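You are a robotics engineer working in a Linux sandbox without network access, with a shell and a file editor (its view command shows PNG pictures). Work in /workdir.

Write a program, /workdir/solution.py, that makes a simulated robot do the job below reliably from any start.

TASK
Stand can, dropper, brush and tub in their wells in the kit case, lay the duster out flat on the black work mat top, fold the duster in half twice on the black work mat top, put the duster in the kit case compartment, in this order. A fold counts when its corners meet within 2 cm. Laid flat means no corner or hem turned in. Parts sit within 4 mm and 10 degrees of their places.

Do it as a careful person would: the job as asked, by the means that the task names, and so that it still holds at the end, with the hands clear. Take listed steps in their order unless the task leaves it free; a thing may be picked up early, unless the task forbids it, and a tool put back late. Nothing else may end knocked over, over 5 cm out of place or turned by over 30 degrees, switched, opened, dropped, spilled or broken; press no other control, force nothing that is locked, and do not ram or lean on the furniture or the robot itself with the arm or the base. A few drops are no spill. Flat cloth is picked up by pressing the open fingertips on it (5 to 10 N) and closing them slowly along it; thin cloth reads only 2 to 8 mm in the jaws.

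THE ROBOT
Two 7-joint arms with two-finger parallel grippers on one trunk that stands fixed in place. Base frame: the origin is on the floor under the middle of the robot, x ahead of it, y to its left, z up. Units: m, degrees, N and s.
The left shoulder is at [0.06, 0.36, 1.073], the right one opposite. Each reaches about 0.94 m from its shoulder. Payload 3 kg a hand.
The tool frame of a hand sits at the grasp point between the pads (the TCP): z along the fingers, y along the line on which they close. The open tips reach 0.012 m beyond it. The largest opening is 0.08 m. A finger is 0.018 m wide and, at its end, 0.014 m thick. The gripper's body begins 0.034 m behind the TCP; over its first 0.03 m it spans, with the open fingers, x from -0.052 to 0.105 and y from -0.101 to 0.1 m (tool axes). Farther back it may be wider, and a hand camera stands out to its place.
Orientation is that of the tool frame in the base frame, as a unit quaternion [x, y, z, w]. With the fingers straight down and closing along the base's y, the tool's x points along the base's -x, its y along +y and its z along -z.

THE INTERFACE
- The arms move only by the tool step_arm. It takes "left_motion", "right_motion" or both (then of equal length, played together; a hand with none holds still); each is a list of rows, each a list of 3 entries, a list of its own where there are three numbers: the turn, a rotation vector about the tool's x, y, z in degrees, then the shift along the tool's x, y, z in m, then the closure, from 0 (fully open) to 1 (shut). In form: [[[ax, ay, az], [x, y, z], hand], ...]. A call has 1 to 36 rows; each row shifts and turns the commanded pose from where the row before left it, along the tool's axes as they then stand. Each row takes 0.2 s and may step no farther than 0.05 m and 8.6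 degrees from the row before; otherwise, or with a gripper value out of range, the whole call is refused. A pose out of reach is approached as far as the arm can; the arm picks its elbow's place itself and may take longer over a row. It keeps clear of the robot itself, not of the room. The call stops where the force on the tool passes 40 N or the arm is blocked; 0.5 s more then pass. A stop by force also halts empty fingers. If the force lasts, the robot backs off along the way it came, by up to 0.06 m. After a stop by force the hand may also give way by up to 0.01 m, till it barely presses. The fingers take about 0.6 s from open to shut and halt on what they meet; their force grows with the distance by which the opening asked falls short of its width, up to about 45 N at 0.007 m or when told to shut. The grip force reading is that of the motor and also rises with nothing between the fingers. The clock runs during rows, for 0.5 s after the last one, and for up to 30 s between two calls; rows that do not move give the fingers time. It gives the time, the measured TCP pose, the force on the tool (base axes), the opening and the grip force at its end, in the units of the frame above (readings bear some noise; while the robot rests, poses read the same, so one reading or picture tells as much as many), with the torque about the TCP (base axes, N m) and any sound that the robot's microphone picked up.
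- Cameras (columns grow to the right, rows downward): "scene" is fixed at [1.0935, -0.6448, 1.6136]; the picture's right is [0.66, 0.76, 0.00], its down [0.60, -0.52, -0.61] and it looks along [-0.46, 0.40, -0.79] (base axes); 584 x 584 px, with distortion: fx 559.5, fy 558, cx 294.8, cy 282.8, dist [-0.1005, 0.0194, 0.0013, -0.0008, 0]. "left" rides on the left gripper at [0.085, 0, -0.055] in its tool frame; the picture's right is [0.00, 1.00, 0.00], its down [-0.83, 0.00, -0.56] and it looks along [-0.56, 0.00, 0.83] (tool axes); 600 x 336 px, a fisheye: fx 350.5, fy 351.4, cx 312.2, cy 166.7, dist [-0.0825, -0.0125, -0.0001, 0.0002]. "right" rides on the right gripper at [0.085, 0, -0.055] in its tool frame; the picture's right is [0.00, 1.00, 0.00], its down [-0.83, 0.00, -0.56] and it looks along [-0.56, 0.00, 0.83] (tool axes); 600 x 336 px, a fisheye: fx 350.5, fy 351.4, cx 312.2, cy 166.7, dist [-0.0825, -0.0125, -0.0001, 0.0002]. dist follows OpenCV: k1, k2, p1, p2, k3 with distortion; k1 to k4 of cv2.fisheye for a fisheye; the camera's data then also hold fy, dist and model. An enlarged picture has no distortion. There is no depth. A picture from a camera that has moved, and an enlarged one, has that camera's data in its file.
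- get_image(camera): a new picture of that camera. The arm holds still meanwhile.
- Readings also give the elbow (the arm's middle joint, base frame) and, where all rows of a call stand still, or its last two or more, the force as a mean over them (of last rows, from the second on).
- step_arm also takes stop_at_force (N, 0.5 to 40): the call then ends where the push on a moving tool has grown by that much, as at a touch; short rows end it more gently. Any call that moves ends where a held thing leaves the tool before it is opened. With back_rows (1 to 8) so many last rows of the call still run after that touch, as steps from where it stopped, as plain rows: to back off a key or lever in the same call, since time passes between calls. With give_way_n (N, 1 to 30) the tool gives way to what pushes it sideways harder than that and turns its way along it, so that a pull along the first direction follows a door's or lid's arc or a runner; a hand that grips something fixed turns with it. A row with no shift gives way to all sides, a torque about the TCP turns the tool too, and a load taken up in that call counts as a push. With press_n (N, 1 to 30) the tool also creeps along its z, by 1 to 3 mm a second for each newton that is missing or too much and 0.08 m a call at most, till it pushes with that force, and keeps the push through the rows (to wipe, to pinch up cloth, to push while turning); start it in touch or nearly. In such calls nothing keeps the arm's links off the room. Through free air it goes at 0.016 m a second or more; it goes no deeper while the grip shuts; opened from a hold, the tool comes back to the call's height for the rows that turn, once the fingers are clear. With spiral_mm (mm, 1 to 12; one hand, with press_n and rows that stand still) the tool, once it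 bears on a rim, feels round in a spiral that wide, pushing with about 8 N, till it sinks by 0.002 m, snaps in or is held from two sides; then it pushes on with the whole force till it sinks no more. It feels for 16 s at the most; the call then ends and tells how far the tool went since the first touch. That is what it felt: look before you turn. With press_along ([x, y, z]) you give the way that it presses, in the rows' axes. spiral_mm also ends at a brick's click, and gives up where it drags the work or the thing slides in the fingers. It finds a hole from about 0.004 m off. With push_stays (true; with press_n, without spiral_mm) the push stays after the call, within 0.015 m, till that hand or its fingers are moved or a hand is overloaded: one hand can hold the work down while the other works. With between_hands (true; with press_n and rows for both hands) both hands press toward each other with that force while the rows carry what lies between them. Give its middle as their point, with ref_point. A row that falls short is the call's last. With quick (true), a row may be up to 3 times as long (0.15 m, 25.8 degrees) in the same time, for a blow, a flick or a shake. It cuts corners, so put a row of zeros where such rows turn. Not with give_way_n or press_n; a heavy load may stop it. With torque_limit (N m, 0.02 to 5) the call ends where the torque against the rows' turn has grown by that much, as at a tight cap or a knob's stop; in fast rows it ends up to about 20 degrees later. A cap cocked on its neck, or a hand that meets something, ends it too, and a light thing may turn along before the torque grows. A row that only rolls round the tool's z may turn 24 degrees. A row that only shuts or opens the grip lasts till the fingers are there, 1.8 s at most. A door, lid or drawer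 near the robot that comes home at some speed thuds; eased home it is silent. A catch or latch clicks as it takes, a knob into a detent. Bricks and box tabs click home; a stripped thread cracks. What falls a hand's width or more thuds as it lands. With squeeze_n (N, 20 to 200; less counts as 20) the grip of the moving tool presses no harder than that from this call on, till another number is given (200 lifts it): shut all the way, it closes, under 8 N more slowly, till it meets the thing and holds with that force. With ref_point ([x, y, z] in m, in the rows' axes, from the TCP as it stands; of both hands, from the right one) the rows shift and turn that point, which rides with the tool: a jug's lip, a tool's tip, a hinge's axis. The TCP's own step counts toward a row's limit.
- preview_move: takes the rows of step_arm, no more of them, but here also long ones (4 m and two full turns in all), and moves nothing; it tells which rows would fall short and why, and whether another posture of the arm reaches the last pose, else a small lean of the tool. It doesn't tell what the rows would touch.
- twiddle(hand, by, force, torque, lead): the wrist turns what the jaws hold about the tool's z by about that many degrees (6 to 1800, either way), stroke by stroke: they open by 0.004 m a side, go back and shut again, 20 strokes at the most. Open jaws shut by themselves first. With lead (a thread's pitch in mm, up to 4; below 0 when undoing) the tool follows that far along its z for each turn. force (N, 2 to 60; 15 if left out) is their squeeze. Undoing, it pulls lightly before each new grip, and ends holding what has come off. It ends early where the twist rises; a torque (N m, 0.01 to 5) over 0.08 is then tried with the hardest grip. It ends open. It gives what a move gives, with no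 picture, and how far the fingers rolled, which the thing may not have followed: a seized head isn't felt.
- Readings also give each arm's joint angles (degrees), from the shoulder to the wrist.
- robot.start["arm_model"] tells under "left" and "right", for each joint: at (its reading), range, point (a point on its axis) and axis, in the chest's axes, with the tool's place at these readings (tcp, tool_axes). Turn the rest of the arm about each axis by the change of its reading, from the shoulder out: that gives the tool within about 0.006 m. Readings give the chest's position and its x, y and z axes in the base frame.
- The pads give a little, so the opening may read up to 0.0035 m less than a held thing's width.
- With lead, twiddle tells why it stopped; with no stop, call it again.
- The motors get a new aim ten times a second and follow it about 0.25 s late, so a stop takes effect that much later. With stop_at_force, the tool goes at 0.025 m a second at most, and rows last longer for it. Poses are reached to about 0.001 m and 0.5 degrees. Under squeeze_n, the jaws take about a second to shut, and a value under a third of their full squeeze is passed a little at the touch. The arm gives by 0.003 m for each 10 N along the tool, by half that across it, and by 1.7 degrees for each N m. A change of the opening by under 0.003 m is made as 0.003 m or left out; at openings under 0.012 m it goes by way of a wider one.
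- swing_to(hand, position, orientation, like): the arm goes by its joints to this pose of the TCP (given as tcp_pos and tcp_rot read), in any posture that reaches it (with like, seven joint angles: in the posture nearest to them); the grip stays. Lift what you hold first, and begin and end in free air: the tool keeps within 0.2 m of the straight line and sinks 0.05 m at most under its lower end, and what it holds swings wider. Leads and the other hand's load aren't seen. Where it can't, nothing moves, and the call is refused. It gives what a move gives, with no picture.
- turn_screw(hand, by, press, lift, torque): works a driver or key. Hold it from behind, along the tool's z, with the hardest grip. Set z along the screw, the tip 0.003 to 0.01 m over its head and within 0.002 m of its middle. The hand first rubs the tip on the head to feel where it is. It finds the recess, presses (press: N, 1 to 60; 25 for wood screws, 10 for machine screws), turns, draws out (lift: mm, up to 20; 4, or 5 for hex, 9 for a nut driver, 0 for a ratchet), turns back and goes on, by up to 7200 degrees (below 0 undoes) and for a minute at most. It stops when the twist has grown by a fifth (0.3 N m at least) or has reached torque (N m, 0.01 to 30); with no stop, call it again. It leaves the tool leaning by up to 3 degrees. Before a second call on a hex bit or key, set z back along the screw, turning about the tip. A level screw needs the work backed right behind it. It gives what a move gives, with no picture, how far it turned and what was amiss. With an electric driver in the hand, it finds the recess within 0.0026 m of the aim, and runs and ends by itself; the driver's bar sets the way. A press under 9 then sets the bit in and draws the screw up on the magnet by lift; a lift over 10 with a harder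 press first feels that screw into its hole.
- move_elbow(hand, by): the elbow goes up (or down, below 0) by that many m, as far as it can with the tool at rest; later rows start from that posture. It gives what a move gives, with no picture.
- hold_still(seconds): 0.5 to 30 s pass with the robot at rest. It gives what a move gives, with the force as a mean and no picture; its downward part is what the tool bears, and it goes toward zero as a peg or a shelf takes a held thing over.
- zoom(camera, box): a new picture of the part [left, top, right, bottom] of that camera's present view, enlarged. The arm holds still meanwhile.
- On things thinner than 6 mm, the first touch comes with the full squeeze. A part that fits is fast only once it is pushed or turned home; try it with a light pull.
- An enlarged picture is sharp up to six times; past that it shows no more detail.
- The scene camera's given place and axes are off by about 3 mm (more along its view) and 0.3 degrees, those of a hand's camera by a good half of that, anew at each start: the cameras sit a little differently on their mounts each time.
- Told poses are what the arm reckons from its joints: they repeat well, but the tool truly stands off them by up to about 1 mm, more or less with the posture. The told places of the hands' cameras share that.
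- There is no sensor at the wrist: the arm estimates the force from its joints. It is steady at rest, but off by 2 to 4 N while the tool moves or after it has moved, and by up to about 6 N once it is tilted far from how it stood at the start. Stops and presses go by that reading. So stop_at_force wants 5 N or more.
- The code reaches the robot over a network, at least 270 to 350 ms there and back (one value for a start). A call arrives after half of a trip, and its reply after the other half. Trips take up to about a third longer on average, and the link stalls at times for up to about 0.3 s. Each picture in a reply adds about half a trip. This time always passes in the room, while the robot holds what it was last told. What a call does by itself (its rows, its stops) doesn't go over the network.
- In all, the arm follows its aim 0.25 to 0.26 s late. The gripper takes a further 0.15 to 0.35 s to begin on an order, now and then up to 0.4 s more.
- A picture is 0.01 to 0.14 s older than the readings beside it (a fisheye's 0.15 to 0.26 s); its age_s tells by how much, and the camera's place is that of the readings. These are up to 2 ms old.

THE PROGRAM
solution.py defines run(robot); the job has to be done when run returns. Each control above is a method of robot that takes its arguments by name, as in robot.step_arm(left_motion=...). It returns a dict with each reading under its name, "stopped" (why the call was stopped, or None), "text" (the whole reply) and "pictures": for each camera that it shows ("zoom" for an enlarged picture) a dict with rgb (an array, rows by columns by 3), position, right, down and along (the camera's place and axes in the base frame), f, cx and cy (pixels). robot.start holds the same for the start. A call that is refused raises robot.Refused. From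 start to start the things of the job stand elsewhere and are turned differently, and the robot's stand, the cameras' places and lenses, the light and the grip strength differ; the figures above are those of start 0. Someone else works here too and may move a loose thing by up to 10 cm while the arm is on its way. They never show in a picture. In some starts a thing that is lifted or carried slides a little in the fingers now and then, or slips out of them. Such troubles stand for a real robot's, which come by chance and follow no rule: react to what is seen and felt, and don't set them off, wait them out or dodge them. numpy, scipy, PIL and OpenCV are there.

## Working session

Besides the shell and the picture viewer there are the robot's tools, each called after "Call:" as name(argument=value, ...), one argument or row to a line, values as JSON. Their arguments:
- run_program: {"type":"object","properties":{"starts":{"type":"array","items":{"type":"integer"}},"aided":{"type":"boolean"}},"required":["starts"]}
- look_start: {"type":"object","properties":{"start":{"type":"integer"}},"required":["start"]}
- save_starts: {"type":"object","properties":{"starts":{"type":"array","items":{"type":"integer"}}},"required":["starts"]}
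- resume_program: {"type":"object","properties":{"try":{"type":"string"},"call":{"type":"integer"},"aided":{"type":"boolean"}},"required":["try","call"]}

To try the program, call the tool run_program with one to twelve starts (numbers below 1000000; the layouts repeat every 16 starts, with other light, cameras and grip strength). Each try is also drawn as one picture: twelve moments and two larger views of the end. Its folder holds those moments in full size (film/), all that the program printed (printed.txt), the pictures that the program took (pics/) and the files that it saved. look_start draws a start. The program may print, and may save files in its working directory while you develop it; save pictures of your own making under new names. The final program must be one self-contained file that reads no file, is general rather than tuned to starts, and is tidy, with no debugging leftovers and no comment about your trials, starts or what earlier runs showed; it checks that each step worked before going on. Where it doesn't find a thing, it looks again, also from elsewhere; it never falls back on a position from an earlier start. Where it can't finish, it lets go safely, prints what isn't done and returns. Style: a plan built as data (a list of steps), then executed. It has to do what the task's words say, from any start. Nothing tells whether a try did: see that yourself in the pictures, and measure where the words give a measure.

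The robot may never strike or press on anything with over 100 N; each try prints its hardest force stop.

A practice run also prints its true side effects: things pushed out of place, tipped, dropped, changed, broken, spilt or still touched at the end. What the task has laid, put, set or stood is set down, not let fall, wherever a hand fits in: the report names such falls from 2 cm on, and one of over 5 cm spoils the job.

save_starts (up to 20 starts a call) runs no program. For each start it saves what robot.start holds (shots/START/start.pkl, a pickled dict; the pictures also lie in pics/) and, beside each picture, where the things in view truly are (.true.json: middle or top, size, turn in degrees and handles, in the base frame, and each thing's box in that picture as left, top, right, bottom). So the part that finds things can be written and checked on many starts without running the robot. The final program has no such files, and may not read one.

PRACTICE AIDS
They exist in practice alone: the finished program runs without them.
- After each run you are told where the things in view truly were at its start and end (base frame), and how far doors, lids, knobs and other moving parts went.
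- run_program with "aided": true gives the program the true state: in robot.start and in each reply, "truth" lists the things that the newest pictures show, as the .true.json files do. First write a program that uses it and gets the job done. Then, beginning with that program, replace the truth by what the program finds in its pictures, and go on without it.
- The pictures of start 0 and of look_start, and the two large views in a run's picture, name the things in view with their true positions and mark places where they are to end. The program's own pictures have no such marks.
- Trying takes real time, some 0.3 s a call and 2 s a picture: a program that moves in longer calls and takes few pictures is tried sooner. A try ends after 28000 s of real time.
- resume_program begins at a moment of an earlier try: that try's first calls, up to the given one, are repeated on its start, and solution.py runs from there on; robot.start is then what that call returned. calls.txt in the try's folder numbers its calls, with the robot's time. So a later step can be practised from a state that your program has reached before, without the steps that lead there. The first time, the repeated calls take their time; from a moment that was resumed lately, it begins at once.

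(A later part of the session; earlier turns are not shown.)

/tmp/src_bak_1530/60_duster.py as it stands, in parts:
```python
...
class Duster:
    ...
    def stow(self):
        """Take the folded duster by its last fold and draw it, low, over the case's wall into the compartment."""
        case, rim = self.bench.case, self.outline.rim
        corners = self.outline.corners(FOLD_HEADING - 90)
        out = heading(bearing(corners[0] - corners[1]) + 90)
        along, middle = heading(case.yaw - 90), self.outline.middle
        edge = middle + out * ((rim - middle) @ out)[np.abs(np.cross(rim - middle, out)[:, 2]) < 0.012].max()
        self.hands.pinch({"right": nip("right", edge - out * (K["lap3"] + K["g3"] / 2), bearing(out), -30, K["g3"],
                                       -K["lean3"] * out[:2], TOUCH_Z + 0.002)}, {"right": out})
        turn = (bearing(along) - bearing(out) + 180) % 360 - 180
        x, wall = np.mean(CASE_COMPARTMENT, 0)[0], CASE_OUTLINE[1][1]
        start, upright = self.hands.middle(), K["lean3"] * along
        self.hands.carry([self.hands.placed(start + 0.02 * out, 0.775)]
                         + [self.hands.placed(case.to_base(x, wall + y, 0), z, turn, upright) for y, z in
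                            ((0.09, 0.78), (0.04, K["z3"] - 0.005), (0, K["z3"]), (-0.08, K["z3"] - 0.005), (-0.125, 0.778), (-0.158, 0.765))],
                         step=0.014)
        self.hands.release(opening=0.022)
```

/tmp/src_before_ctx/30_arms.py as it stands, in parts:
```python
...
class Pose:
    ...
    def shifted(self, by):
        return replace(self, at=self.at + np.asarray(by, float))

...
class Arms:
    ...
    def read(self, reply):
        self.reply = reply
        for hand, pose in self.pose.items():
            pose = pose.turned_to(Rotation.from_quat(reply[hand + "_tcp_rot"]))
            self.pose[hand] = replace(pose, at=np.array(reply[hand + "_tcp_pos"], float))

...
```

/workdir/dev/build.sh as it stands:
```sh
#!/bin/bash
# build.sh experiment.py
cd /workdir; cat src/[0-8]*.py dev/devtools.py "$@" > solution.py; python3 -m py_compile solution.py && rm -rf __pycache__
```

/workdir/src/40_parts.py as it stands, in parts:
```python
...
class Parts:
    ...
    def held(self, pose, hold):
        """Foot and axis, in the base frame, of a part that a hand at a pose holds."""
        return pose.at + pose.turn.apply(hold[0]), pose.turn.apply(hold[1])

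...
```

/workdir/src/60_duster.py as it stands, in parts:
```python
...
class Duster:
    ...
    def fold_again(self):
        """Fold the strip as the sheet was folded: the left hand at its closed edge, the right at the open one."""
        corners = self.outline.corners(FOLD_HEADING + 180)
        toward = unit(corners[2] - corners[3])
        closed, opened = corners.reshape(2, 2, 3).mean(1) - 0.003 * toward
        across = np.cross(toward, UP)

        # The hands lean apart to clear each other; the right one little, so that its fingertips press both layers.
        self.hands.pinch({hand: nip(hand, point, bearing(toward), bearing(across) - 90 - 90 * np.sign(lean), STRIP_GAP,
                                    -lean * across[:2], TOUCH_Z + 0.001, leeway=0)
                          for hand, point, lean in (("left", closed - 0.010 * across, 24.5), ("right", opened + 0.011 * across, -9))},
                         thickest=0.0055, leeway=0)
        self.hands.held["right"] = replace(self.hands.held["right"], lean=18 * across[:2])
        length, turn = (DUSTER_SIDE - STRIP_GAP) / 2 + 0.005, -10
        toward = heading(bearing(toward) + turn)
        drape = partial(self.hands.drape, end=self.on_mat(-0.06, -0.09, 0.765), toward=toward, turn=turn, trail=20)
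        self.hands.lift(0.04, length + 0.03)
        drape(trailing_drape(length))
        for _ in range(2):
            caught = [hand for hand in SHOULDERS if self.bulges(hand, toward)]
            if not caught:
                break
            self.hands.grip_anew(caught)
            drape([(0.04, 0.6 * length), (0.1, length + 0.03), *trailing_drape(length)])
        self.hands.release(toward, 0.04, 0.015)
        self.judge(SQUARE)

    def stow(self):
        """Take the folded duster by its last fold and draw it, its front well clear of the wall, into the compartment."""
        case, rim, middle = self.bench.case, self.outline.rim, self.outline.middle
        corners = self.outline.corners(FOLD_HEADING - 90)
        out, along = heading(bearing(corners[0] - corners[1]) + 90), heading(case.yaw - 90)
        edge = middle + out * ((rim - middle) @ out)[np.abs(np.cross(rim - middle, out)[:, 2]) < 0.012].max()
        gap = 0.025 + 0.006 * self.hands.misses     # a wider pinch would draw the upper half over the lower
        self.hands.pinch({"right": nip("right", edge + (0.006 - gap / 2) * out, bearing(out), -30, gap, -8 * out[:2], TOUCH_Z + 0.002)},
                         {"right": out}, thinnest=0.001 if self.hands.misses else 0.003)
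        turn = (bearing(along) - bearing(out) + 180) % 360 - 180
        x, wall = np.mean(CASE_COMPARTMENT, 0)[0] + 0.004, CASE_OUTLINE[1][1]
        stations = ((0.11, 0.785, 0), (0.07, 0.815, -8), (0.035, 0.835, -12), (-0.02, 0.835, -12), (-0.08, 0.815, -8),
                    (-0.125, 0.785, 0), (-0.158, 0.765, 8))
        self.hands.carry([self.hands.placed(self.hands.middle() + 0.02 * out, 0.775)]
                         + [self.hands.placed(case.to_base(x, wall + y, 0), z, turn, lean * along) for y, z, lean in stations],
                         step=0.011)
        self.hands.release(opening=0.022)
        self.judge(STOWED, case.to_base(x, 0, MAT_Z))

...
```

```bash
cd /workdir; python3 - <<'E'
p='src/60_duster.py'; s=open(p).read()
s=s.replace('''        self.hands.held["right"] = replace(self.hands.held["right"], lean=18 * across[:2])
''','''        self.hands.held["right"] = replace(self.hands.held["right"].shifted(-0.003 * across), lean=18 * across[:2])
''')
s=s.replace('''                         {"right": out}, thinnest=0.001 if self.hands.misses else 0.003)''','''                         {"right": out})''')
open(p,'w').write(s)
E
bash dev/build.sh dev/x_all.py; python3 dev/mock2.py 1 | tail -3
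```

```text
fold_once 3
fold_again 4
stow 5
```

Call:
run_program(
  starts=[96,97,99,100,101,102,103,105,106,107,108,111],
  aided=true,
)

```text
start 96: the program ran to its end; ended at 351 s after 153 calls; force stops 0; side effects: none; picture: runs/080_start96/film.png
truly, at the start (base frame, m): spray can middle [0.677, -0.42, 0.794], turned 55.0 degrees; oil dropper middle [0.837, -0.4, 0.777], turned 15.0 degrees; dusting brush middle [0.759, -0.408, 0.785], turned 17.0 degrees; swab tub middle [0.906, -0.482, 0.779], turned 120.0 degrees; duster middle [0.677, 0.079, 0.756], its own corners [[0.595, 0.172, 0.746], [0.572, -0.01, 0.745], [0.782, -0.013, 0.745], [0.787, 0.168, 0.745]], 54% lying open; black work mat top top [0.73, -0.195, 0.742], turned -90.0 degrees; kit case compartment top [0.675, -0.567, 0.744], turned -90.0 degrees; rag dish middle [0.68, 0.079, 0.751], turned -91.0 degrees; new battery middle [0.62, 0.238, 0.771], turned -82.0 degrees; thick lens middle [0.718, 0.31, 0.85], turned -90.0 degrees; reflector cup middle [0.718, 0.31, 0.833], turned -90.0 degrees; lantern head middle [0.718, 0.31, 0.825], turned -90.0 degrees; lantern body middle [0.718, 0.31, 0.769], turned -90.0 degrees
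truly, at the end (base frame, m): spray can middle [0.802, -0.496, 0.798], turned 55.0 degrees; oil dropper middle [0.801, -0.541, 0.781], turned 134.0 degrees; dusting brush middle [0.8, -0.583, 0.789], turned 77.0 degrees; swab tub middle [0.8, -0.635, 0.783], turned -170.0 degrees; duster middle [0.691, -0.189, 0.745], its own corners [[0.793, -0.078, 0.744], [0.718, -0.327, 0.745], [0.706, -0.336, 0.743], [0.79, -0.079, 0.743]], 52% lying open; black work mat top top [0.73, -0.195, 0.742], turned -90.0 degrees; kit case compartment top [0.676, -0.567, 0.744], turned -90.0 degrees; rag dish middle [0.68, 0.079, 0.751], turned -91.0 degrees; kit case middle [0.711, -0.567, 0.757], turned -90.0 degrees; new battery middle [0.62, 0.238, 0.771], turned -82.0 degrees
fold the duster again: the right hand has pinched 9.8 mm of cloth
fold the duster again: the left arm fell short
fold the duster again: the left arm fell short
fold the duster again: the left arm fell short
fold the duster again: the left arm fell short
not done: fold the duster again; put the duster in the compartment
f1 [-2,5][1,6] w3.7/9.8

start 97: the program ran to its end; ended at 807 s after 320 calls; force stops 3, the hardest at 40 N; side effects: ck dish was pushed out of place; picture: runs/080_start97/film.png
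truly, at the start (base frame, m): spray can middle [0.773, -0.356, 0.794], turned -177.0 degrees; oil dropper middle [0.687, -0.364, 0.777], turned 154.0 degrees; dusting brush middle [0.614, -0.33, 0.786], turned 77.0 degrees; swab tub middle [0.942, -0.356, 0.779], turned -161.0 degrees; duster middle [0.738, 0.13, 0.756], its own corners [[0.653, 0.221, 0.746], [0.634, 0.039, 0.745], [0.844, 0.04, 0.745], [0.845, 0.221, 0.745]], 54% lying open; black work mat top top [0.78, -0.145, 0.742], turned -90.0 degrees; kit case compartment top [0.725, -0.517, 0.744], turned -90.0 degrees; new battery middle [0.67, 0.288, 0.771], turned -82.0 degrees; rag dish middle [0.74, 0.13, 0.751], turned -90.0 degrees; thick lens middle [0.768, 0.36, 0.85], turned -90.0 degrees; sponge middle [0.25, -0.67, 0.776]; reflector cup middle [0.768, 0.36, 0.833], turned -90.0 degrees; lantern head middle [0.768, 0.36, 0.825], turned -90.0 degrees; lantern body middle [0.768, 0.36, 0.769], turned -90.0 degrees
truly, at the end (base frame, m): spray can middle [0.85, -0.446, 0.798], turned -178.0 degrees; oil dropper middle [0.85, -0.49, 0.781], turned 133.0 degrees; dusting brush middle [0.85, -0.532, 0.789], turned 154.0 degrees; swab tub middle [0.851, -0.585, 0.783], turned -121.0 degrees; duster middle [0.746, -0.129, 0.744], its own corners [[0.626, 0.024, 0.745], [0.607, -0.231, 0.741], [0.861, -0.278, 0.744], [0.881, -0.016, 0.743]], 100% lying open; black work mat top top [0.78, -0.145, 0.742], turned -90.0 degrees; kit case compartment top [0.726, -0.518, 0.744], turned -90.0 degrees; thick lens middle [0.768, 0.36, 0.85], turned -90.0 degrees; reflector cup middle [0.768, 0.36, 0.833], turned -90.0 degrees; new battery middle [0.67, 0.288, 0.771], turned -82.0 degrees; lantern head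 middle [0.768, 0.36, 0.825], turned -90.0 degrees; kit case middle [0.761, -0.518, 0.757], turned -90.0 degrees; sponge middle [0.25, -0.67, 0.776]; lantern body middle [0.768, 0.36, 0.769], turned -90.0 degrees
stand the brush in its well: stopped in row 4 (right hand): the held thing left the tool
lay the duster flat: it does not look right
open the duster out on the mat: e tool passed its limit at 40 N (the readings are from after the stop)
lay the duster flat: it does not look right
open the duster out on the mat: e tool passed its limit at 40 N (the readings are from after the stop)
open the duster out on the mat: the left hand has pinched 0.0 mm of cloth
open the duster out on the mat: the left hand has pinched 0.0 mm of cloth
lay the duster flat: it does not look right
lay the duster flat: it does not look right
not done: open the duster out on the mat; lay the duster flat; fold the duster once; fold the duster again; put the duster in the compartment

start 99: the program ran to its end; ended at 476 s after 204 calls; force stops 0; side effects: none; picture: runs/080_start99/film.png
truly, at the start (base frame, m): spray can middle [0.933, -0.356, 0.794], turned -153.0 degrees; oil dropper middle [0.583, -0.36, 0.777], turned -29.0 degrees; dusting brush middle [0.645, -0.381, 0.785], turned -97.0 degrees; swab tub middle [0.721, -0.35, 0.779], turned -81.0 degrees; duster middle [0.676, 0.132, 0.756], its own corners [[0.591, 0.222, 0.746], [0.574, 0.04, 0.745], [0.784, 0.044, 0.745], [0.783, 0.225, 0.745]], 55% lying open; black work mat top top [0.73, -0.145, 0.742], turned -90.0 degrees; kit case compartment top [0.675, -0.517, 0.744], turned -90.0 degrees; sponge middle [0.2, -0.67, 0.776]; rechargeable cell middle [0.16, -0.855, 0.771], turned 175.0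 degrees; cell tray middle [0.125, -0.885, 0.767], turned 180.0 degrees; new battery middle [0.62, 0.288, 0.771], turned -82.0 degrees; rag dish middle [0.679, 0.132, 0.751], turned -89.0 degrees
truly, at the end (base frame, m): spray can middle [0.799, -0.445, 0.798], turned -142.0 degrees; oil dropper middle [0.801, -0.49, 0.781], turned 31.0 degrees; dusting brush middle [0.8, -0.531, 0.789], turned -56.0 degrees; swab tub middle [0.801, -0.585, 0.783], turned 18.0 degrees; duster middle [0.678, -0.511, 0.749], its own corners [[0.736, -0.449, 0.75], [0.737, -0.454, 0.745], [0.735, -0.436, 0.746], [0.741, -0.437, 0.747]], 29% lying open; black work mat top top [0.73, -0.145, 0.742], turned -90.0 degrees; kit case compartment top [0.676, -0.517, 0.744], turned -90.0 degrees; thick lens middle [0.718, 0.36, 0.85], turned -90.0 degrees; reflector cup middle [0.718, 0.36, 0.833], turned -90.0 degrees; lantern head middle [0.718, 0.36, 0.825], turned -90.0 degrees; light puck middle [0.718, 0.36, 0.826], turned -90.0 degrees; kit case middle [0.711, -0.517, 0.757], turned -90.0 degrees; new battery middle [0.62, 0.288, 0.771], turned -82.0 degrees; lantern body middle [0.718, 0.36, 0.769], turned -90.0 degrees; sponge middle [0.2, -0.67, 0.776]
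stand the tub in its well: stopped in row 5 (right hand): the held thing left the tool
all done
f1 [-14,11][2,12] w2.9/2.5 bulge left 25 f2 21 [[6,3],[1,5],[-1,-14],[-7,6]] w2.2 end 18

start 100: the program ran to its end; ended at 357 s after 160 calls; force stops 0; side effects: none; picture: runs/080_start100/film.png
truly, at the start (base frame, m): spray can middle [0.896, -0.428, 0.794], turned 105.0 degrees; oil dropper middle [0.709, -0.367, 0.777], turned 77.0 degrees; dusting brush middle [0.78, -0.343, 0.785], turned 126.0 degrees; swab tub middle [0.847, -0.353, 0.779], turned 93.0 degrees; duster middle [0.672, 0.145, 0.756], its own corners [[0.592, 0.24, 0.746], [0.564, 0.058, 0.745], [0.774, 0.051, 0.745], [0.784, 0.231, 0.745]], 54% lying open; black work mat top top [0.73, -0.145, 0.742], turned -90.0 degrees; kit case compartment top [0.675, -0.517, 0.744], turned -90.0 degrees; rag dish middle [0.674, 0.145, 0.751], turned -92.0 degrees; new battery middle [0.62, 0.288, 0.771], turned -82.0 degrees; sponge middle [0.2, -0.67, 0.776]
truly, at the end (base frame, m): spray can middle [0.799, -0.445, 0.798], turned 105.0 degrees; oil dropper middle [0.8, -0.491, 0.781], turned 166.0 degrees; dusting brush middle [0.801, -0.531, 0.789], turned -174.0 degrees; swab tub middle [0.8, -0.585, 0.783], turned 132.0 degrees; duster middle [0.681, -0.511, 0.749], its own corners [[0.748, -0.452, 0.745], [0.741, -0.449, 0.745], [0.731, -0.44, 0.747], [0.74, -0.438, 0.747]], 28% lying open; black work mat top top [0.73, -0.145, 0.742], turned -90.0 degrees; kit case compartment top [0.675, -0.517, 0.744], turned -90.0 degrees; thick lens middle [0.718, 0.36, 0.85], turned -90.0 degrees; reflector cup middle [0.718, 0.36, 0.833], turned -90.0 degrees; lantern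 head middle [0.718, 0.36, 0.825], turned -90.0 degrees; kit case middle [0.71, -0.517, 0.757], turned -90.0 degrees; new battery middle [0.62, 0.288, 0.771], turned -82.0 degrees; lantern body middle [0.718, 0.36, 0.769], turned -90.0 degrees; sponge middle [0.2, -0.67, 0.776]
all done
f1 [4,-1][2,2] w3.2/4.4 f2 14 [[3,3],[-9,2],[0,-7],[5,2]] w2.0 end 21

start 101: the program ran to its end; ended at 337 s after 158 calls; force stops 0; side effects: none; picture: runs/080_start101/film.png
truly, at the start (base frame, m): spray can middle [0.881, -0.376, 0.794], turned 160.0 degrees; oil dropper middle [0.586, -0.354, 0.777], turned 40.0 degrees; dusting brush middle [0.667, -0.329, 0.786], turned -104.0 degrees; swab tub middle [0.732, -0.362, 0.779], turned -95.0 degrees; duster middle [0.668, 0.14, 0.756], its own corners [[0.582, 0.23, 0.746], [0.566, 0.047, 0.745], [0.776, 0.052, 0.745], [0.774, 0.233, 0.745]], 54% lying open; black work mat top top [0.73, -0.145, 0.742], turned -90.0 degrees; kit case compartment top [0.675, -0.517, 0.744], turned -90.0 degrees; kit case middle [0.71, -0.517, 0.757], turned -90.0 degrees; rag dish middle [0.67, 0.14, 0.751], turned -89.0 degrees; new battery middle [0.62, 0.288, 0.771], turned -82.0 degrees
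truly, at the end (base frame, m): spray can middle [0.8, -0.446, 0.798], turned 159.0 degrees; oil dropper middle [0.799, -0.49, 0.781], turned 102.0 degrees; dusting brush middle [0.8, -0.532, 0.789], turned -64.0 degrees; swab tub middle [0.8, -0.585, 0.783], turned -55.0 degrees; duster middle [0.679, -0.513, 0.748], its own corners [[0.747, -0.449, 0.745], [0.737, -0.449, 0.745], [0.727, -0.441, 0.747], [0.731, -0.435, 0.747]], 28% lying open; black work mat top top [0.73, -0.145, 0.742], turned -90.0 degrees; kit case compartment top [0.675, -0.517, 0.744], turned -90.0 degrees; thick lens middle [0.718, 0.36, 0.85], turned -90.0 degrees; reflector cup middle [0.718, 0.36, 0.833], turned -90.0 degrees; lantern head middle [0.718, 0.36, 0.825], turned -90.0 degrees; light puck middle [0.718, 0.36, 0.826], turned -90.0 degrees; kit case middle [0.71, -0.517, 0.757], turned -90.0 degrees; new battery middle [0.62, 0.288, 0.771], turned -82.0 degrees; lantern body middle [0.718, 0.36, 0.769], turned -90.0 degrees; sponge middle [0.2, -0.67, 0.776]
all done
f1 [7,1][1,0] w3.4/4.0 f2 13 [[-1,5],[-6,2],[1,-7],[7,1]] w2.1 end 22

start 102: the program ran to its end; ended at 407 s after 188 calls; force stops 0; side effects: none; picture: runs/080_start102/film.png
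truly, at the start (base frame, m): spray can middle [0.936, -0.42, 0.794], turned 52.0 degrees; oil dropper middle [0.615, -0.37, 0.777], turned -17.0 degrees; dusting brush middle [0.557, -0.382, 0.785], turned -79.0 degrees; swab tub middle [0.767, -0.352, 0.779], turned 163.0 degrees; duster middle [0.676, 0.136, 0.756], its own corners [[0.582, 0.217, 0.746], [0.584, 0.033, 0.745], [0.793, 0.06, 0.745], [0.773, 0.24, 0.745]], 54% lying open; black work mat top top [0.73, -0.145, 0.742], turned -90.0 degrees; kit case compartment top [0.675, -0.517, 0.744], turned -90.0 degrees; kit case middle [0.71, -0.517, 0.757], turned -90.0 degrees; rag dish middle [0.679, 0.136, 0.751], turned -83.0 degrees; new battery middle [0.62, 0.288, 0.771], turned -82.0 degrees
truly, at the end (base frame, m): spray can middle [0.798, -0.446, 0.798], turned 62.0 degrees; oil dropper middle [0.799, -0.491, 0.781], turned 152.0 degrees; dusting brush middle [0.799, -0.533, 0.789], turned -49.0 degrees; swab tub middle [0.799, -0.586, 0.783], turned -128.0 degrees; duster middle [0.677, 0.136, 0.755], its own corners [[0.562, 0.214, 0.745], [0.588, 0.034, 0.745], [0.793, 0.061, 0.745], [0.773, 0.238, 0.745]], 54% lying open; black work mat top top [0.73, -0.145, 0.742], turned -90.0 degrees; kit case compartment top [0.675, -0.518, 0.744], turned -90.0 degrees; thick lens middle [0.718, 0.36, 0.85], turned -90.0 degrees; reflector cup middle [0.718, 0.36, 0.833], turned -90.0 degrees; lantern head middle [0.718, 0.36, 0.825], turned -90.0 degrees; kit case middle [0.71, -0.518, 0.757], turned -90.0 degrees; new battery middle [0.62, 0.288, 0.771], turned -82.0 degrees; lantern body middle [0.718, 0.36, 0.769], turned -90.0 degrees; sponge middle [0.2, -0.67, 0.776]
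open the duster out on the mat: the right hand has pinched 0.0 mm of cloth
open the duster out on the mat: the left hand has pinched 0.0 mm of cloth
open the duster out on the mat: the left hand has pinched 0.0 mm of cloth
open the duster out on the mat: the left hand has pinched 0.0 mm of cloth
open the duster out on the mat: the left hand has pinched 0.0 mm of cloth
open the duster out on the mat: the left hand has pinched 0.0 mm of cloth
open the duster out on the mat: the left hand has pinched 0.0 mm of cloth
open the duster out on the mat: the left hand has pinched 0.0 mm of cloth
not done: open the duster out on the mat; lay the duster flat; fold the duster once; fold the duster again; put the duster in the compartment

start 103: the program ran to its end; ended at 380 s after 163 calls; force stops 0; side effects: none; picture: runs/080_start103/film.png
truly, at the start (base frame, m): spray can middle [0.898, -0.437, 0.794], turned -59.0 degrees; oil dropper middle [0.555, -0.325, 0.777], turned 127.0 degrees; dusting brush middle [0.614, -0.372, 0.785], turned -38.0 degrees; swab tub middle [0.821, -0.338, 0.779], turned 123.0 degrees; duster middle [0.67, 0.126, 0.756], its own corners [[0.59, 0.221, 0.746], [0.562, 0.039, 0.745], [0.772, 0.032, 0.745], [0.782, 0.213, 0.745]], 54% lying open; black work mat top top [0.73, -0.145, 0.742], turned -90.0 degrees; kit case compartment top [0.675, -0.517, 0.744], turned -90.0 degrees; rag dish middle [0.672, 0.126, 0.751], turned -92.0 degrees; kit case middle [0.71, -0.517, 0.757], turned -90.0 degrees; new battery middle [0.62, 0.288, 0.771], turned -82.0 degrees; thick lens middle [0.718, 0.36, 0.85], turned -90.0 degrees; reflector cup middle [0.718, 0.36, 0.833], turned -90.0 degrees; lantern head middle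 [0.718, 0.36, 0.825], turned -90.0 degrees; light puck middle [0.718, 0.36, 0.826], turned -90.0 degrees
truly, at the end (base frame, m): spray can middle [0.799, -0.445, 0.798], turned -58.0 degrees; oil dropper middle [0.8, -0.49, 0.781], turned -172.0 degrees; dusting brush middle [0.801, -0.53, 0.789], turned -8.0 degrees; swab tub middle [0.8, -0.586, 0.783], turned 152.0 degrees; duster middle [0.672, -0.516, 0.75], its own corners [[0.71, -0.436, 0.745], [0.737, -0.468, 0.745], [0.735, -0.446, 0.746], [0.733, -0.443, 0.747]], 28% lying open; black work mat top top [0.73, -0.145, 0.742], turned -90.0 degrees; kit case compartment top [0.675, -0.517, 0.744], turned -90.0 degrees; thick lens middle [0.718, 0.36, 0.85], turned -90.0 degrees; reflector cup middle [0.718, 0.36, 0.833], turned -90.0 degrees; lantern head middle [0.718, 0.36, 0.825], turned -90.0 degrees; light puck middle [0.718, 0.36, 0.826], turned -90.0 degrees; kit case middle [0.71, -0.517, 0.757], turned -90.0 degrees; new battery middle [0.62, 0.288, 0.771], turned -82.0 degrees; lantern body middle [0.718, 0.36, 0.769], turned -90.0 degrees; sponge middle [0.2, -0.67, 0.776]
all done
f1 [-21,16][3,15] w3.8/3.8 f2 51 [[7,4],[5,3],[4,-27],[-16,20]] w3.0 end 42

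start 105: the program ran to its end; ended at 321 s after 151 calls; force stops 0; side effects: none; picture: runs/080_start105/film.png
truly, at the start (base frame, m): spray can middle [0.809, -0.418, 0.794], turned -125.0 degrees; oil dropper middle [0.656, -0.413, 0.777], turned 51.0 degrees; dusting brush middle [0.703, -0.395, 0.785], turned -10.0 degrees; swab tub middle [0.919, -0.41, 0.779], turned 49.0 degrees; duster middle [0.673, 0.102, 0.756], its own corners [[0.594, 0.198, 0.746], [0.564, 0.017, 0.745], [0.774, 0.006, 0.745], [0.786, 0.187, 0.745]], 54% lying open; black work mat top top [0.73, -0.195, 0.742], turned -90.0 degrees; kit case compartment top [0.675, -0.567, 0.744], turned -90.0 degrees; rag dish middle [0.676, 0.102, 0.751], turned -93.0 degrees; new battery middle [0.62, 0.238, 0.771], turned -82.0 degrees; thick lens middle [0.718, 0.31, 0.85], turned -90.0 degrees; reflector cup middle [0.718, 0.31, 0.833], turned -90.0 degrees; lantern head middle [0.718, 0.31, 0.825], turned -90.0 degrees; light puck middle [0.718, 0.31, 0.826], turned -90.0 degrees; lantern body middle [0.718, 0.31, 0.769], turned -90.0 degrees
truly, at the end (base frame, m): spray can middle [0.8, -0.494, 0.798], turned -125.0 degrees; oil dropper middle [0.8, -0.54, 0.781], turned 111.0 degrees; dusting brush middle [0.8, -0.582, 0.789], turned 21.0 degrees; swab tub middle [0.799, -0.636, 0.783], turned 89.0 degrees; duster middle [0.693, -0.19, 0.744], its own corners [[0.807, -0.088, 0.743], [0.711, -0.329, 0.744], [0.696, -0.338, 0.743], [0.8, -0.091, 0.743]], 53% lying open; black work mat top top [0.73, -0.195, 0.742], turned -90.0 degrees; kit case compartment top [0.675, -0.567, 0.744], turned -90.0 degrees; rag dish middle [0.676, 0.102, 0.751],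 turned -93.0 degrees; kit case middle [0.71, -0.567, 0.757], turned -90.0 degrees; new battery middle [0.62, 0.238, 0.771], turned -82.0 degrees
fold the duster again: the right hand has pinched 9.7 mm of cloth
fold the duster again: the left arm fell short
fold the duster again: the left arm fell short
fold the duster again: the left arm fell short
fold the duster again: the left arm fell short
not done: fold the duster again; put the duster in the compartment
f1 [6,5][3,4] w3.2/9.7

start 106: the program ran to its end; ended at 1634 s after 777 calls; force stops 0; side effects: none; picture: runs/080_start106/film.png
truly, at the start (base frame, m): spray can middle [0.74, -0.37, 0.794], turned -71.0 degrees; oil dropper middle [0.909, -0.355, 0.777], turned -5.0 degrees; dusting brush middle [0.658, -0.367, 0.785], turned 4.0 degrees; swab tub middle [0.585, -0.333, 0.78], turned -92.0 degrees; duster middle [0.673, 0.13, 0.756], its own corners [[0.594, 0.225, 0.746], [0.565, 0.044, 0.745], [0.775, 0.035, 0.745], [0.786, 0.216, 0.745]], 54% lying open; black work mat top top [0.73, -0.145, 0.742], turned -90.0 degrees; kit case compartment top [0.675, -0.517, 0.744], turned -90.0 degrees; kit case middle [0.71, -0.517, 0.757], turned -90.0 degrees; sponge middle [0.2, -0.67, 0.776]; rag dish middle [0.676, 0.13, 0.751], turned -93.0 degrees; new battery middle [0.62, 0.288, 0.771], turned -82.0 degrees
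truly, at the end (base frame, m): spray can middle [0.801, -0.447, 0.798], turned -70.0 degrees; oil dropper middle [0.801, -0.492, 0.781], turned 57.0 degrees; dusting brush middle [0.799, -0.531, 0.789], turned 67.0 degrees; swab tub middle [0.801, -0.585, 0.783], turned -52.0 degrees; duster middle [0.675, -0.521, 0.749], its own corners [[0.722, -0.452, 0.746], [0.746, -0.481, 0.745], [0.752, -0.46, 0.745], [0.752, -0.464, 0.749]], 29% lying open; black work mat top top [0.73, -0.145, 0.742], turned -90.0 degrees; kit case compartment top [0.676, -0.518, 0.744], turned -90.0 degrees; thick lens middle [0.718, 0.36, 0.85], turned -90.0 degrees; reflector cup middle [0.718, 0.36, 0.833], turned -90.0 degrees; lantern head middle [0.718, 0.36, 0.825], turned -90.0 degrees; light puck middle [0.718, 0.36, 0.826], turned -90.0 degrees; kit case middle [0.711, -0.518, 0.757], turned -90.0 degrees; new battery middle [0.62, 0.288, 0.771], turned -82.0 degrees; lantern body middle [0.718, 0.36, 0.769], turned -90.0 degrees; sponge middle [0.2, -0.67, 0.776]
stand the brush in its well: the brush does not go into its well
stand the brush in its well: the brush cannot be made out
stand the brush in its well: it does not look right
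stand the brush in its well: the brush cannot be made out
stand the brush in its well: the brush is not to be seen
stand the brush in its well: the brush is not to be seen
stand the brush in its well: the brush is not to be seen
stand the brush in its well: the brush cannot be made out
all done
f1 [-23,12][-14,13] w3.5/2.6 f2 54 [[13,-1],[12,0],[1,-23],[-26,24]] w4.3 end 38

start 107: the program ran to its end; ended at 378 s after 166 calls; force stops 0; side effects: none; picture: runs/080_start107/film.png
truly, at the start (base frame, m): spray can middle [0.803, -0.343, 0.794], turned 94.0 degrees; oil dropper middle [0.587, -0.369, 0.777], turned 26.0 degrees; dusting brush middle [0.918, -0.423, 0.785], turned -123.0 degrees; swab tub middle [0.673, -0.356, 0.779], turned 119.0 degrees; duster middle [0.677, 0.127, 0.756], its own corners [[0.593, 0.219, 0.746], [0.572, 0.036, 0.745], [0.783, 0.037, 0.745], [0.785, 0.218, 0.745]], 52% lying open; black work mat top top [0.73, -0.145, 0.742], turned -90.0 degrees; kit case compartment top [0.675, -0.517, 0.744], turned -90.0 degrees; rag dish middle [0.679, 0.127, 0.751], turned -90.0 degrees; new battery middle [0.62, 0.288, 0.771], turned -82.0 degrees; kit case middle [0.71, -0.517, 0.757], turned -90.0 degrees; sponge middle [0.2, -0.67, 0.776]; thick lens middle [0.718, 0.36, 0.85], turned -90.0 degrees; reflector cup middle [0.718, 0.36, 0.833], turned -90.0 degrees
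truly, at the end (base frame, m): spray can middle [0.8, -0.445, 0.798], turned 94.0 degrees; oil dropper middle [0.8, -0.491, 0.781], turned 56.0 degrees; dusting brush middle [0.799, -0.532, 0.789], turned -54.0 degrees; swab tub middle [0.799, -0.586, 0.783], turned 178.0 degrees; duster middle [0.674, -0.516, 0.749], its own corners [[0.714, -0.457, 0.751], [0.745, -0.457, 0.745], [0.74, -0.434, 0.747], [0.716, -0.44, 0.75]], 31% lying open; black work mat top top [0.73, -0.145, 0.742], turned -90.0 degrees; kit case compartment top [0.675, -0.517, 0.744], turned -90.0 degrees; thick lens middle [0.718, 0.36, 0.85], turned -90.0 degrees; reflector cup middle [0.718, 0.36, 0.833], turned -90.0 degrees; lantern head middle [0.718, 0.36, 0.825], turned -90.0 degrees; kit case middle [0.71, -0.517, 0.757], turned -90.0 degrees; new battery middle [0.62, 0.288, 0.771], turned -82.0 degrees; lantern body middle [0.718, 0.36, 0.769], turned -90.0 degrees; sponge middle [0.2, -0.67, 0.776]
all done
f1 [-23,14][2,13] w3.8/3.2 f2 48 [[-7,6],[18,2],[13,-19],[-24,11]] w2.4 end 35

start 108: the program ran to its end; ended at 348 s after 158 calls; force stops 0; side effects: none; picture: runs/080_start108/film.png
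truly, at the start (base frame, m): spray can middle [0.795, -0.376, 0.794], turned -94.0 degrees; oil dropper middle [0.859, -0.375, 0.777], turned 65.0 degrees; dusting brush middle [0.942, -0.28, 0.785], turned 164.0 degrees; swab tub middle [0.664, -0.358, 0.779], turned -119.0 degrees; duster middle [0.677, 0.145, 0.756], its own corners [[0.593, 0.236, 0.746], [0.573, 0.054, 0.745], [0.783, 0.055, 0.745], [0.786, 0.236, 0.745]], 52% lying open; black work mat top top [0.73, -0.145, 0.742], turned -90.0 degrees; kit case compartment top [0.675, -0.517, 0.744], turned -90.0 degrees; rag dish middle [0.68, 0.145, 0.751], turned -90.0 degrees; new battery middle [0.62, 0.288, 0.771], turned -82.0 degrees; thick lens middle [0.718, 0.36, 0.85], turned -90.0 degrees; sponge middle [0.2, -0.67, 0.776]; reflector cup middle [0.718, 0.36, 0.833], turned -90.0 degrees; lantern head middle [0.718, 0.36, 0.825], turned -90.0 degrees; kit case middle [0.71, -0.517, 0.757], turned -90.0 degrees
truly, at the end (base frame, m): spray can middle [0.801, -0.445, 0.798], turned -93.0 degrees; oil dropper middle [0.8, -0.49, 0.781], turned -145.0 degrees; dusting brush middle [0.8, -0.532, 0.789], turned -155.0 degrees; swab tub middle [0.8, -0.585, 0.783], turned -78.0 degrees; duster middle [0.674, -0.517, 0.749], its own corners [[0.724, -0.448, 0.747], [0.733, -0.46, 0.745], [0.736, -0.441, 0.747], [0.749, -0.46, 0.745]], 30% lying open; black work mat top top [0.73, -0.145, 0.742], turned -90.0 degrees; kit case compartment top [0.675, -0.517, 0.744], turned -90.0 degrees; thick lens middle [0.718, 0.36, 0.85], turned -90.0 degrees; reflector cup middle [0.718, 0.36, 0.833], turned -90.0 degrees; lantern head middle [0.718, 0.36, 0.825], turned -90.0 degrees; kit case middle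 [0.71, -0.517, 0.757], turned -90.0 degrees; new battery middle [0.62, 0.288, 0.771], turned -82.0 degrees; lantern body middle [0.718, 0.36, 0.769], turned -90.0 degrees; sponge middle [0.2, -0.67, 0.776]
all done
f1 [-23,15][4,15] w3.2/2.9 f2 34 [[12,-7],[6,5],[-3,-12],[-15,14]] w4.2 end 28

start 111: the program ran to its end; ended at 725 s after 299 calls; force stops 1, the hardest at 45 N; side effects: none; picture: runs/080_start111/film.png
truly, at the start (base frame, m): spray can middle [0.836, -0.36, 0.794], turned -116.0 degrees; oil dropper middle [0.583, -0.36, 0.777], turned -171.0 degrees; dusting brush middle [0.677, -0.369, 0.785], turned 157.0 degrees; swab tub middle [0.757, -0.357, 0.779], turned -82.0 degrees; duster middle [0.677, 0.149, 0.756], its own corners [[0.595, 0.242, 0.746], [0.57, 0.06, 0.745], [0.78, 0.056, 0.745], [0.787, 0.236, 0.745]], 54% lying open; black work mat top top [0.73, -0.145, 0.742], turned -90.0 degrees; kit case compartment top [0.675, -0.517, 0.744], turned -90.0 degrees; rag dish middle [0.679, 0.148, 0.751], turned -92.0 degrees; thick lens middle [0.718, 0.36, 0.85], turned -90.0 degrees; reflector cup middle [0.718, 0.36, 0.833], turned -90.0 degrees; new battery middle [0.62, 0.288, 0.771], turned -82.0 degrees; lantern head middle [0.718, 0.36, 0.825], turned -90.0 degrees; scrap tray middle [0.862, 0.26, 0.755], turned -90.0 degrees; lantern body middle [0.718, 0.36, 0.769], turned -90.0 degrees
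truly, at the end (base frame, m): spray can middle [0.792, -0.342, 0.8], turned -123.0 degrees; oil dropper middle [0.793, -0.387, 0.782], turned -111.0 degrees; dusting brush middle [0.793, -0.428, 0.79], turned 180.0 degrees; swab tub middle [0.793, -0.483, 0.783], turned -26.0 degrees; duster middle [0.664, -0.473, 0.754], its own corners [[0.725, -0.418, 0.753], [0.735, -0.443, 0.746], [0.738, -0.417, 0.747], [0.732, -0.413, 0.75]], 21% lying open; black work mat top top [0.73, -0.145, 0.742], turned -90.0 degrees; kit case compartment top [0.669, -0.414, 0.745], turned -90.0 degrees; thick lens middle [0.718, 0.36, 0.85], turned -90.0 degrees; kit case middle [0.704, -0.414, 0.758], turned -90.0 degrees; reflector cup middle [0.718, 0.36, 0.833], turned -90.0 degrees; lantern head middle [0.718, 0.36, 0.825], turned -90.0 degrees; new battery middle [0.62, 0.288, 0.771], turned -82.0 degrees; lantern body middle [0.718, 0.36, 0.769], turned -90.0 degrees; sponge middle [0.2, -0.67, 0.776]
put the duster in the compartment: it does not look right
put the duster in the compartment: the right arm fell short
put the duster in the compartment: it does not look right
stand the can in its well: the can cannot be made out
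put the duster in the compartment: e tool passed its limit at 45 N (the readings are from after the stop)
not done: put the duster in the compartment
f1 [-23,16][5,16] w3.1/4.0 bulge left 56 f2 59 [[5,9],[15,1],[-5,-34],[-15,24]] w3.1 end 36 f2 36 [[-6,9],[8,4],[14,-16],[-16,3]] w2.8 f2 33 [[-4,8],[2,9],[12,-19],[-11,3]] w7.4 end 30 f2 30 [[-3,8],[3,7],[10,-18],[-10,2]] w7.4 f2 30 [[-4,9],[3,7],[9,-18],[-9,2]]
```

```bash
cd /workdir; python3 dev/t_f6.py '080_*'
```

```text
080_start100 f1   4  -1   2   2 |   3  -9   1   5 /   3   1  -7   2 = 14 |   1  -8   1   7 /   7   6  -4  -8 = 21 w3.2/4.4 w2.0
080_start101 f1   7   1   1   0 |  -2  -7   2   6 /   5   1  -7   2 = 13 |  -3  -8   1  11 /   9   4  -6  -7 = 22 w3.4/4.0 w2.1
080_start103 f1 -21  16   3  15 |   7   4   8 -18 /   5   4 -26  18 = 51 |   5   7   4 -16 /   4   1 -21  16 = 42 w3.8/3.8 w3.0
080_start106 f1 -23  12 -14  13 |  13  11   5 -30 /   1   2 -22  19 = 54 |   9   9   3 -21 /   0   4 -17  12 = 38 w3.5/2.6 w4.3
080_start107 f1 -23  14   2  13 |  -9  17  18 -26 /   4   7 -15   4 = 48 | -12  13  15 -16 /   8  12 -12  -8 = 35 w3.8/3.2 w2.4
080_start108 f1 -23  15   4  15 |  13   5  -2 -16 /  -6   6 -12  12 = 34 |  12   2  -4 -11 / -10  11  -7   6 = 28 w3.2/2.9 w4.2
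080_start111 f1 -23  16   5  16 |   5  15  -5 -15 /   9   1 -34  24 = 59 |   0   6   2  -8 /   9   5 -20   7 = 29 w3.1/4.0 w3.1 w2.8 w7.4 w7.4
080_start99  f1 -14  11   2  12 |   6   1   1  -7 /   4   5 -14   5 = 21 |   5  -1  -1  -2 /   7   8 -10  -5 = 18 w2.9/2.5 w2.2
median   6   4   1 -16 /   4   3 -14   9
median   3   4   1  -9 /   7   5 -11   1
```

```bash
cd /workdir; r=080_start111; grep -n "=====\|TROUBLE\|follow_case\|fit_wells\|find_case\|STOP.*limit\|extra" runs/$r/log.txt | cut -c1-200 | tail -48
```

```text
1:===== find the mat and the case call 0
2:    find_case Frame(origin=array([ 0.806, -0.515]), yaw=0.0)
7:    find_case Frame(origin=array([ 0.8  , -0.515]), yaw=0.0)
14:    fit_wells [ 0.7988 -0.5162] 0.19 0.99
16:===== stand the can in its well call 9
40:    fit_wells [ 0.7991 -0.5171] 0.03 0.9
53:    fit_wells [ 0.7989 -0.5163] 0.09 1.0
56:===== stand the dropper in its well call 30
78:    fit_wells [ 0.7997 -0.5168] 0.0 0.47
91:    fit_wells [ 0.7986 -0.5167] 0.14 1.0
96:===== stand the brush in its well call 49
118:    fit_wells [ 0.7997 -0.517 ] 0.24 0.84
131:    fit_wells [ 0.7984 -0.5166] 0.23 1.0
138:===== stand the tub in its well call 68
160:    fit_wells [ 0.7991 -0.5169] 0.23 0.62
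181:===== open the duster out on the mat call 87
197:===== lay the duster flat call 100
219:===== fold the duster once call 117
235:===== fold the duster again call 129
258:===== put the duster in the compartment call 148
283:===== recover put the duster in the compartment call 158
289:===== put the duster in the compartment call 161
295:TROUBLE the right arm fell short
296:===== recover put the duster in the compartment call 166
303:===== put the duster in the compartment call 170
320:    fit_wells [ 0.8004 -0.5171] 1.03 0.15
321:    fit_wells [ 0.8098 -0.5205] -1.36 0.15
322:    fit_wells [ 0.806  -0.5074] 1.22 0.18
323:    fit_wells [ 0.7925 -0.5083] -0.49 0.08
324:    fit_wells [ 0.7848 -0.513 ] 1.0 0.09
325:    fit_wells [ 0.7975 -0.525 ] 0.09 0.12
326:    fit_wells [ 0.8074 -0.5263] 0.61 0.17
327:===== recover put the duster in the compartment call 180
333:===== stand the can in its well call 183
620:TROUBLE the can cannot be made out
621:===== recover stand the can in its well call 279
627:    follow_case Frame(origin=array([ 0.799 , -0.4726]), yaw=0.2349147335399205)
642:===== put the duster in the compartment call 286
646:#290 t=705.8 real=1110 r36 STOP row 12 (right hand): the force on the tool passed its limit at 45 N (the readings are from after the stop); the commanded pose is now the measured one  | r [0.671,-
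647:    extra {'stops so far': '1, the hardest at 45 N'}
648:TROUBLE stopped in row 12 (right hand): the force on the tool passed its limit at 45 N (the readings are from after the stop); the commanded pose is now the measured one
649:===== recover put the duster in the compartment call 290
652:    extra {'stops so far': '1, the hardest at 45 N'}
654:    extra {'stops so far': '1, the hardest at 45 N'}
660:    extra {'stops so far': '1, the hardest at 45 N'}
662:    extra {'stops so far': '1, the hardest at 45 N'}
664:    extra {'stops so far': '1, the hardest at 45 N'}
666:    extra {'stops so far': '1, the hardest at 45 N'}
```

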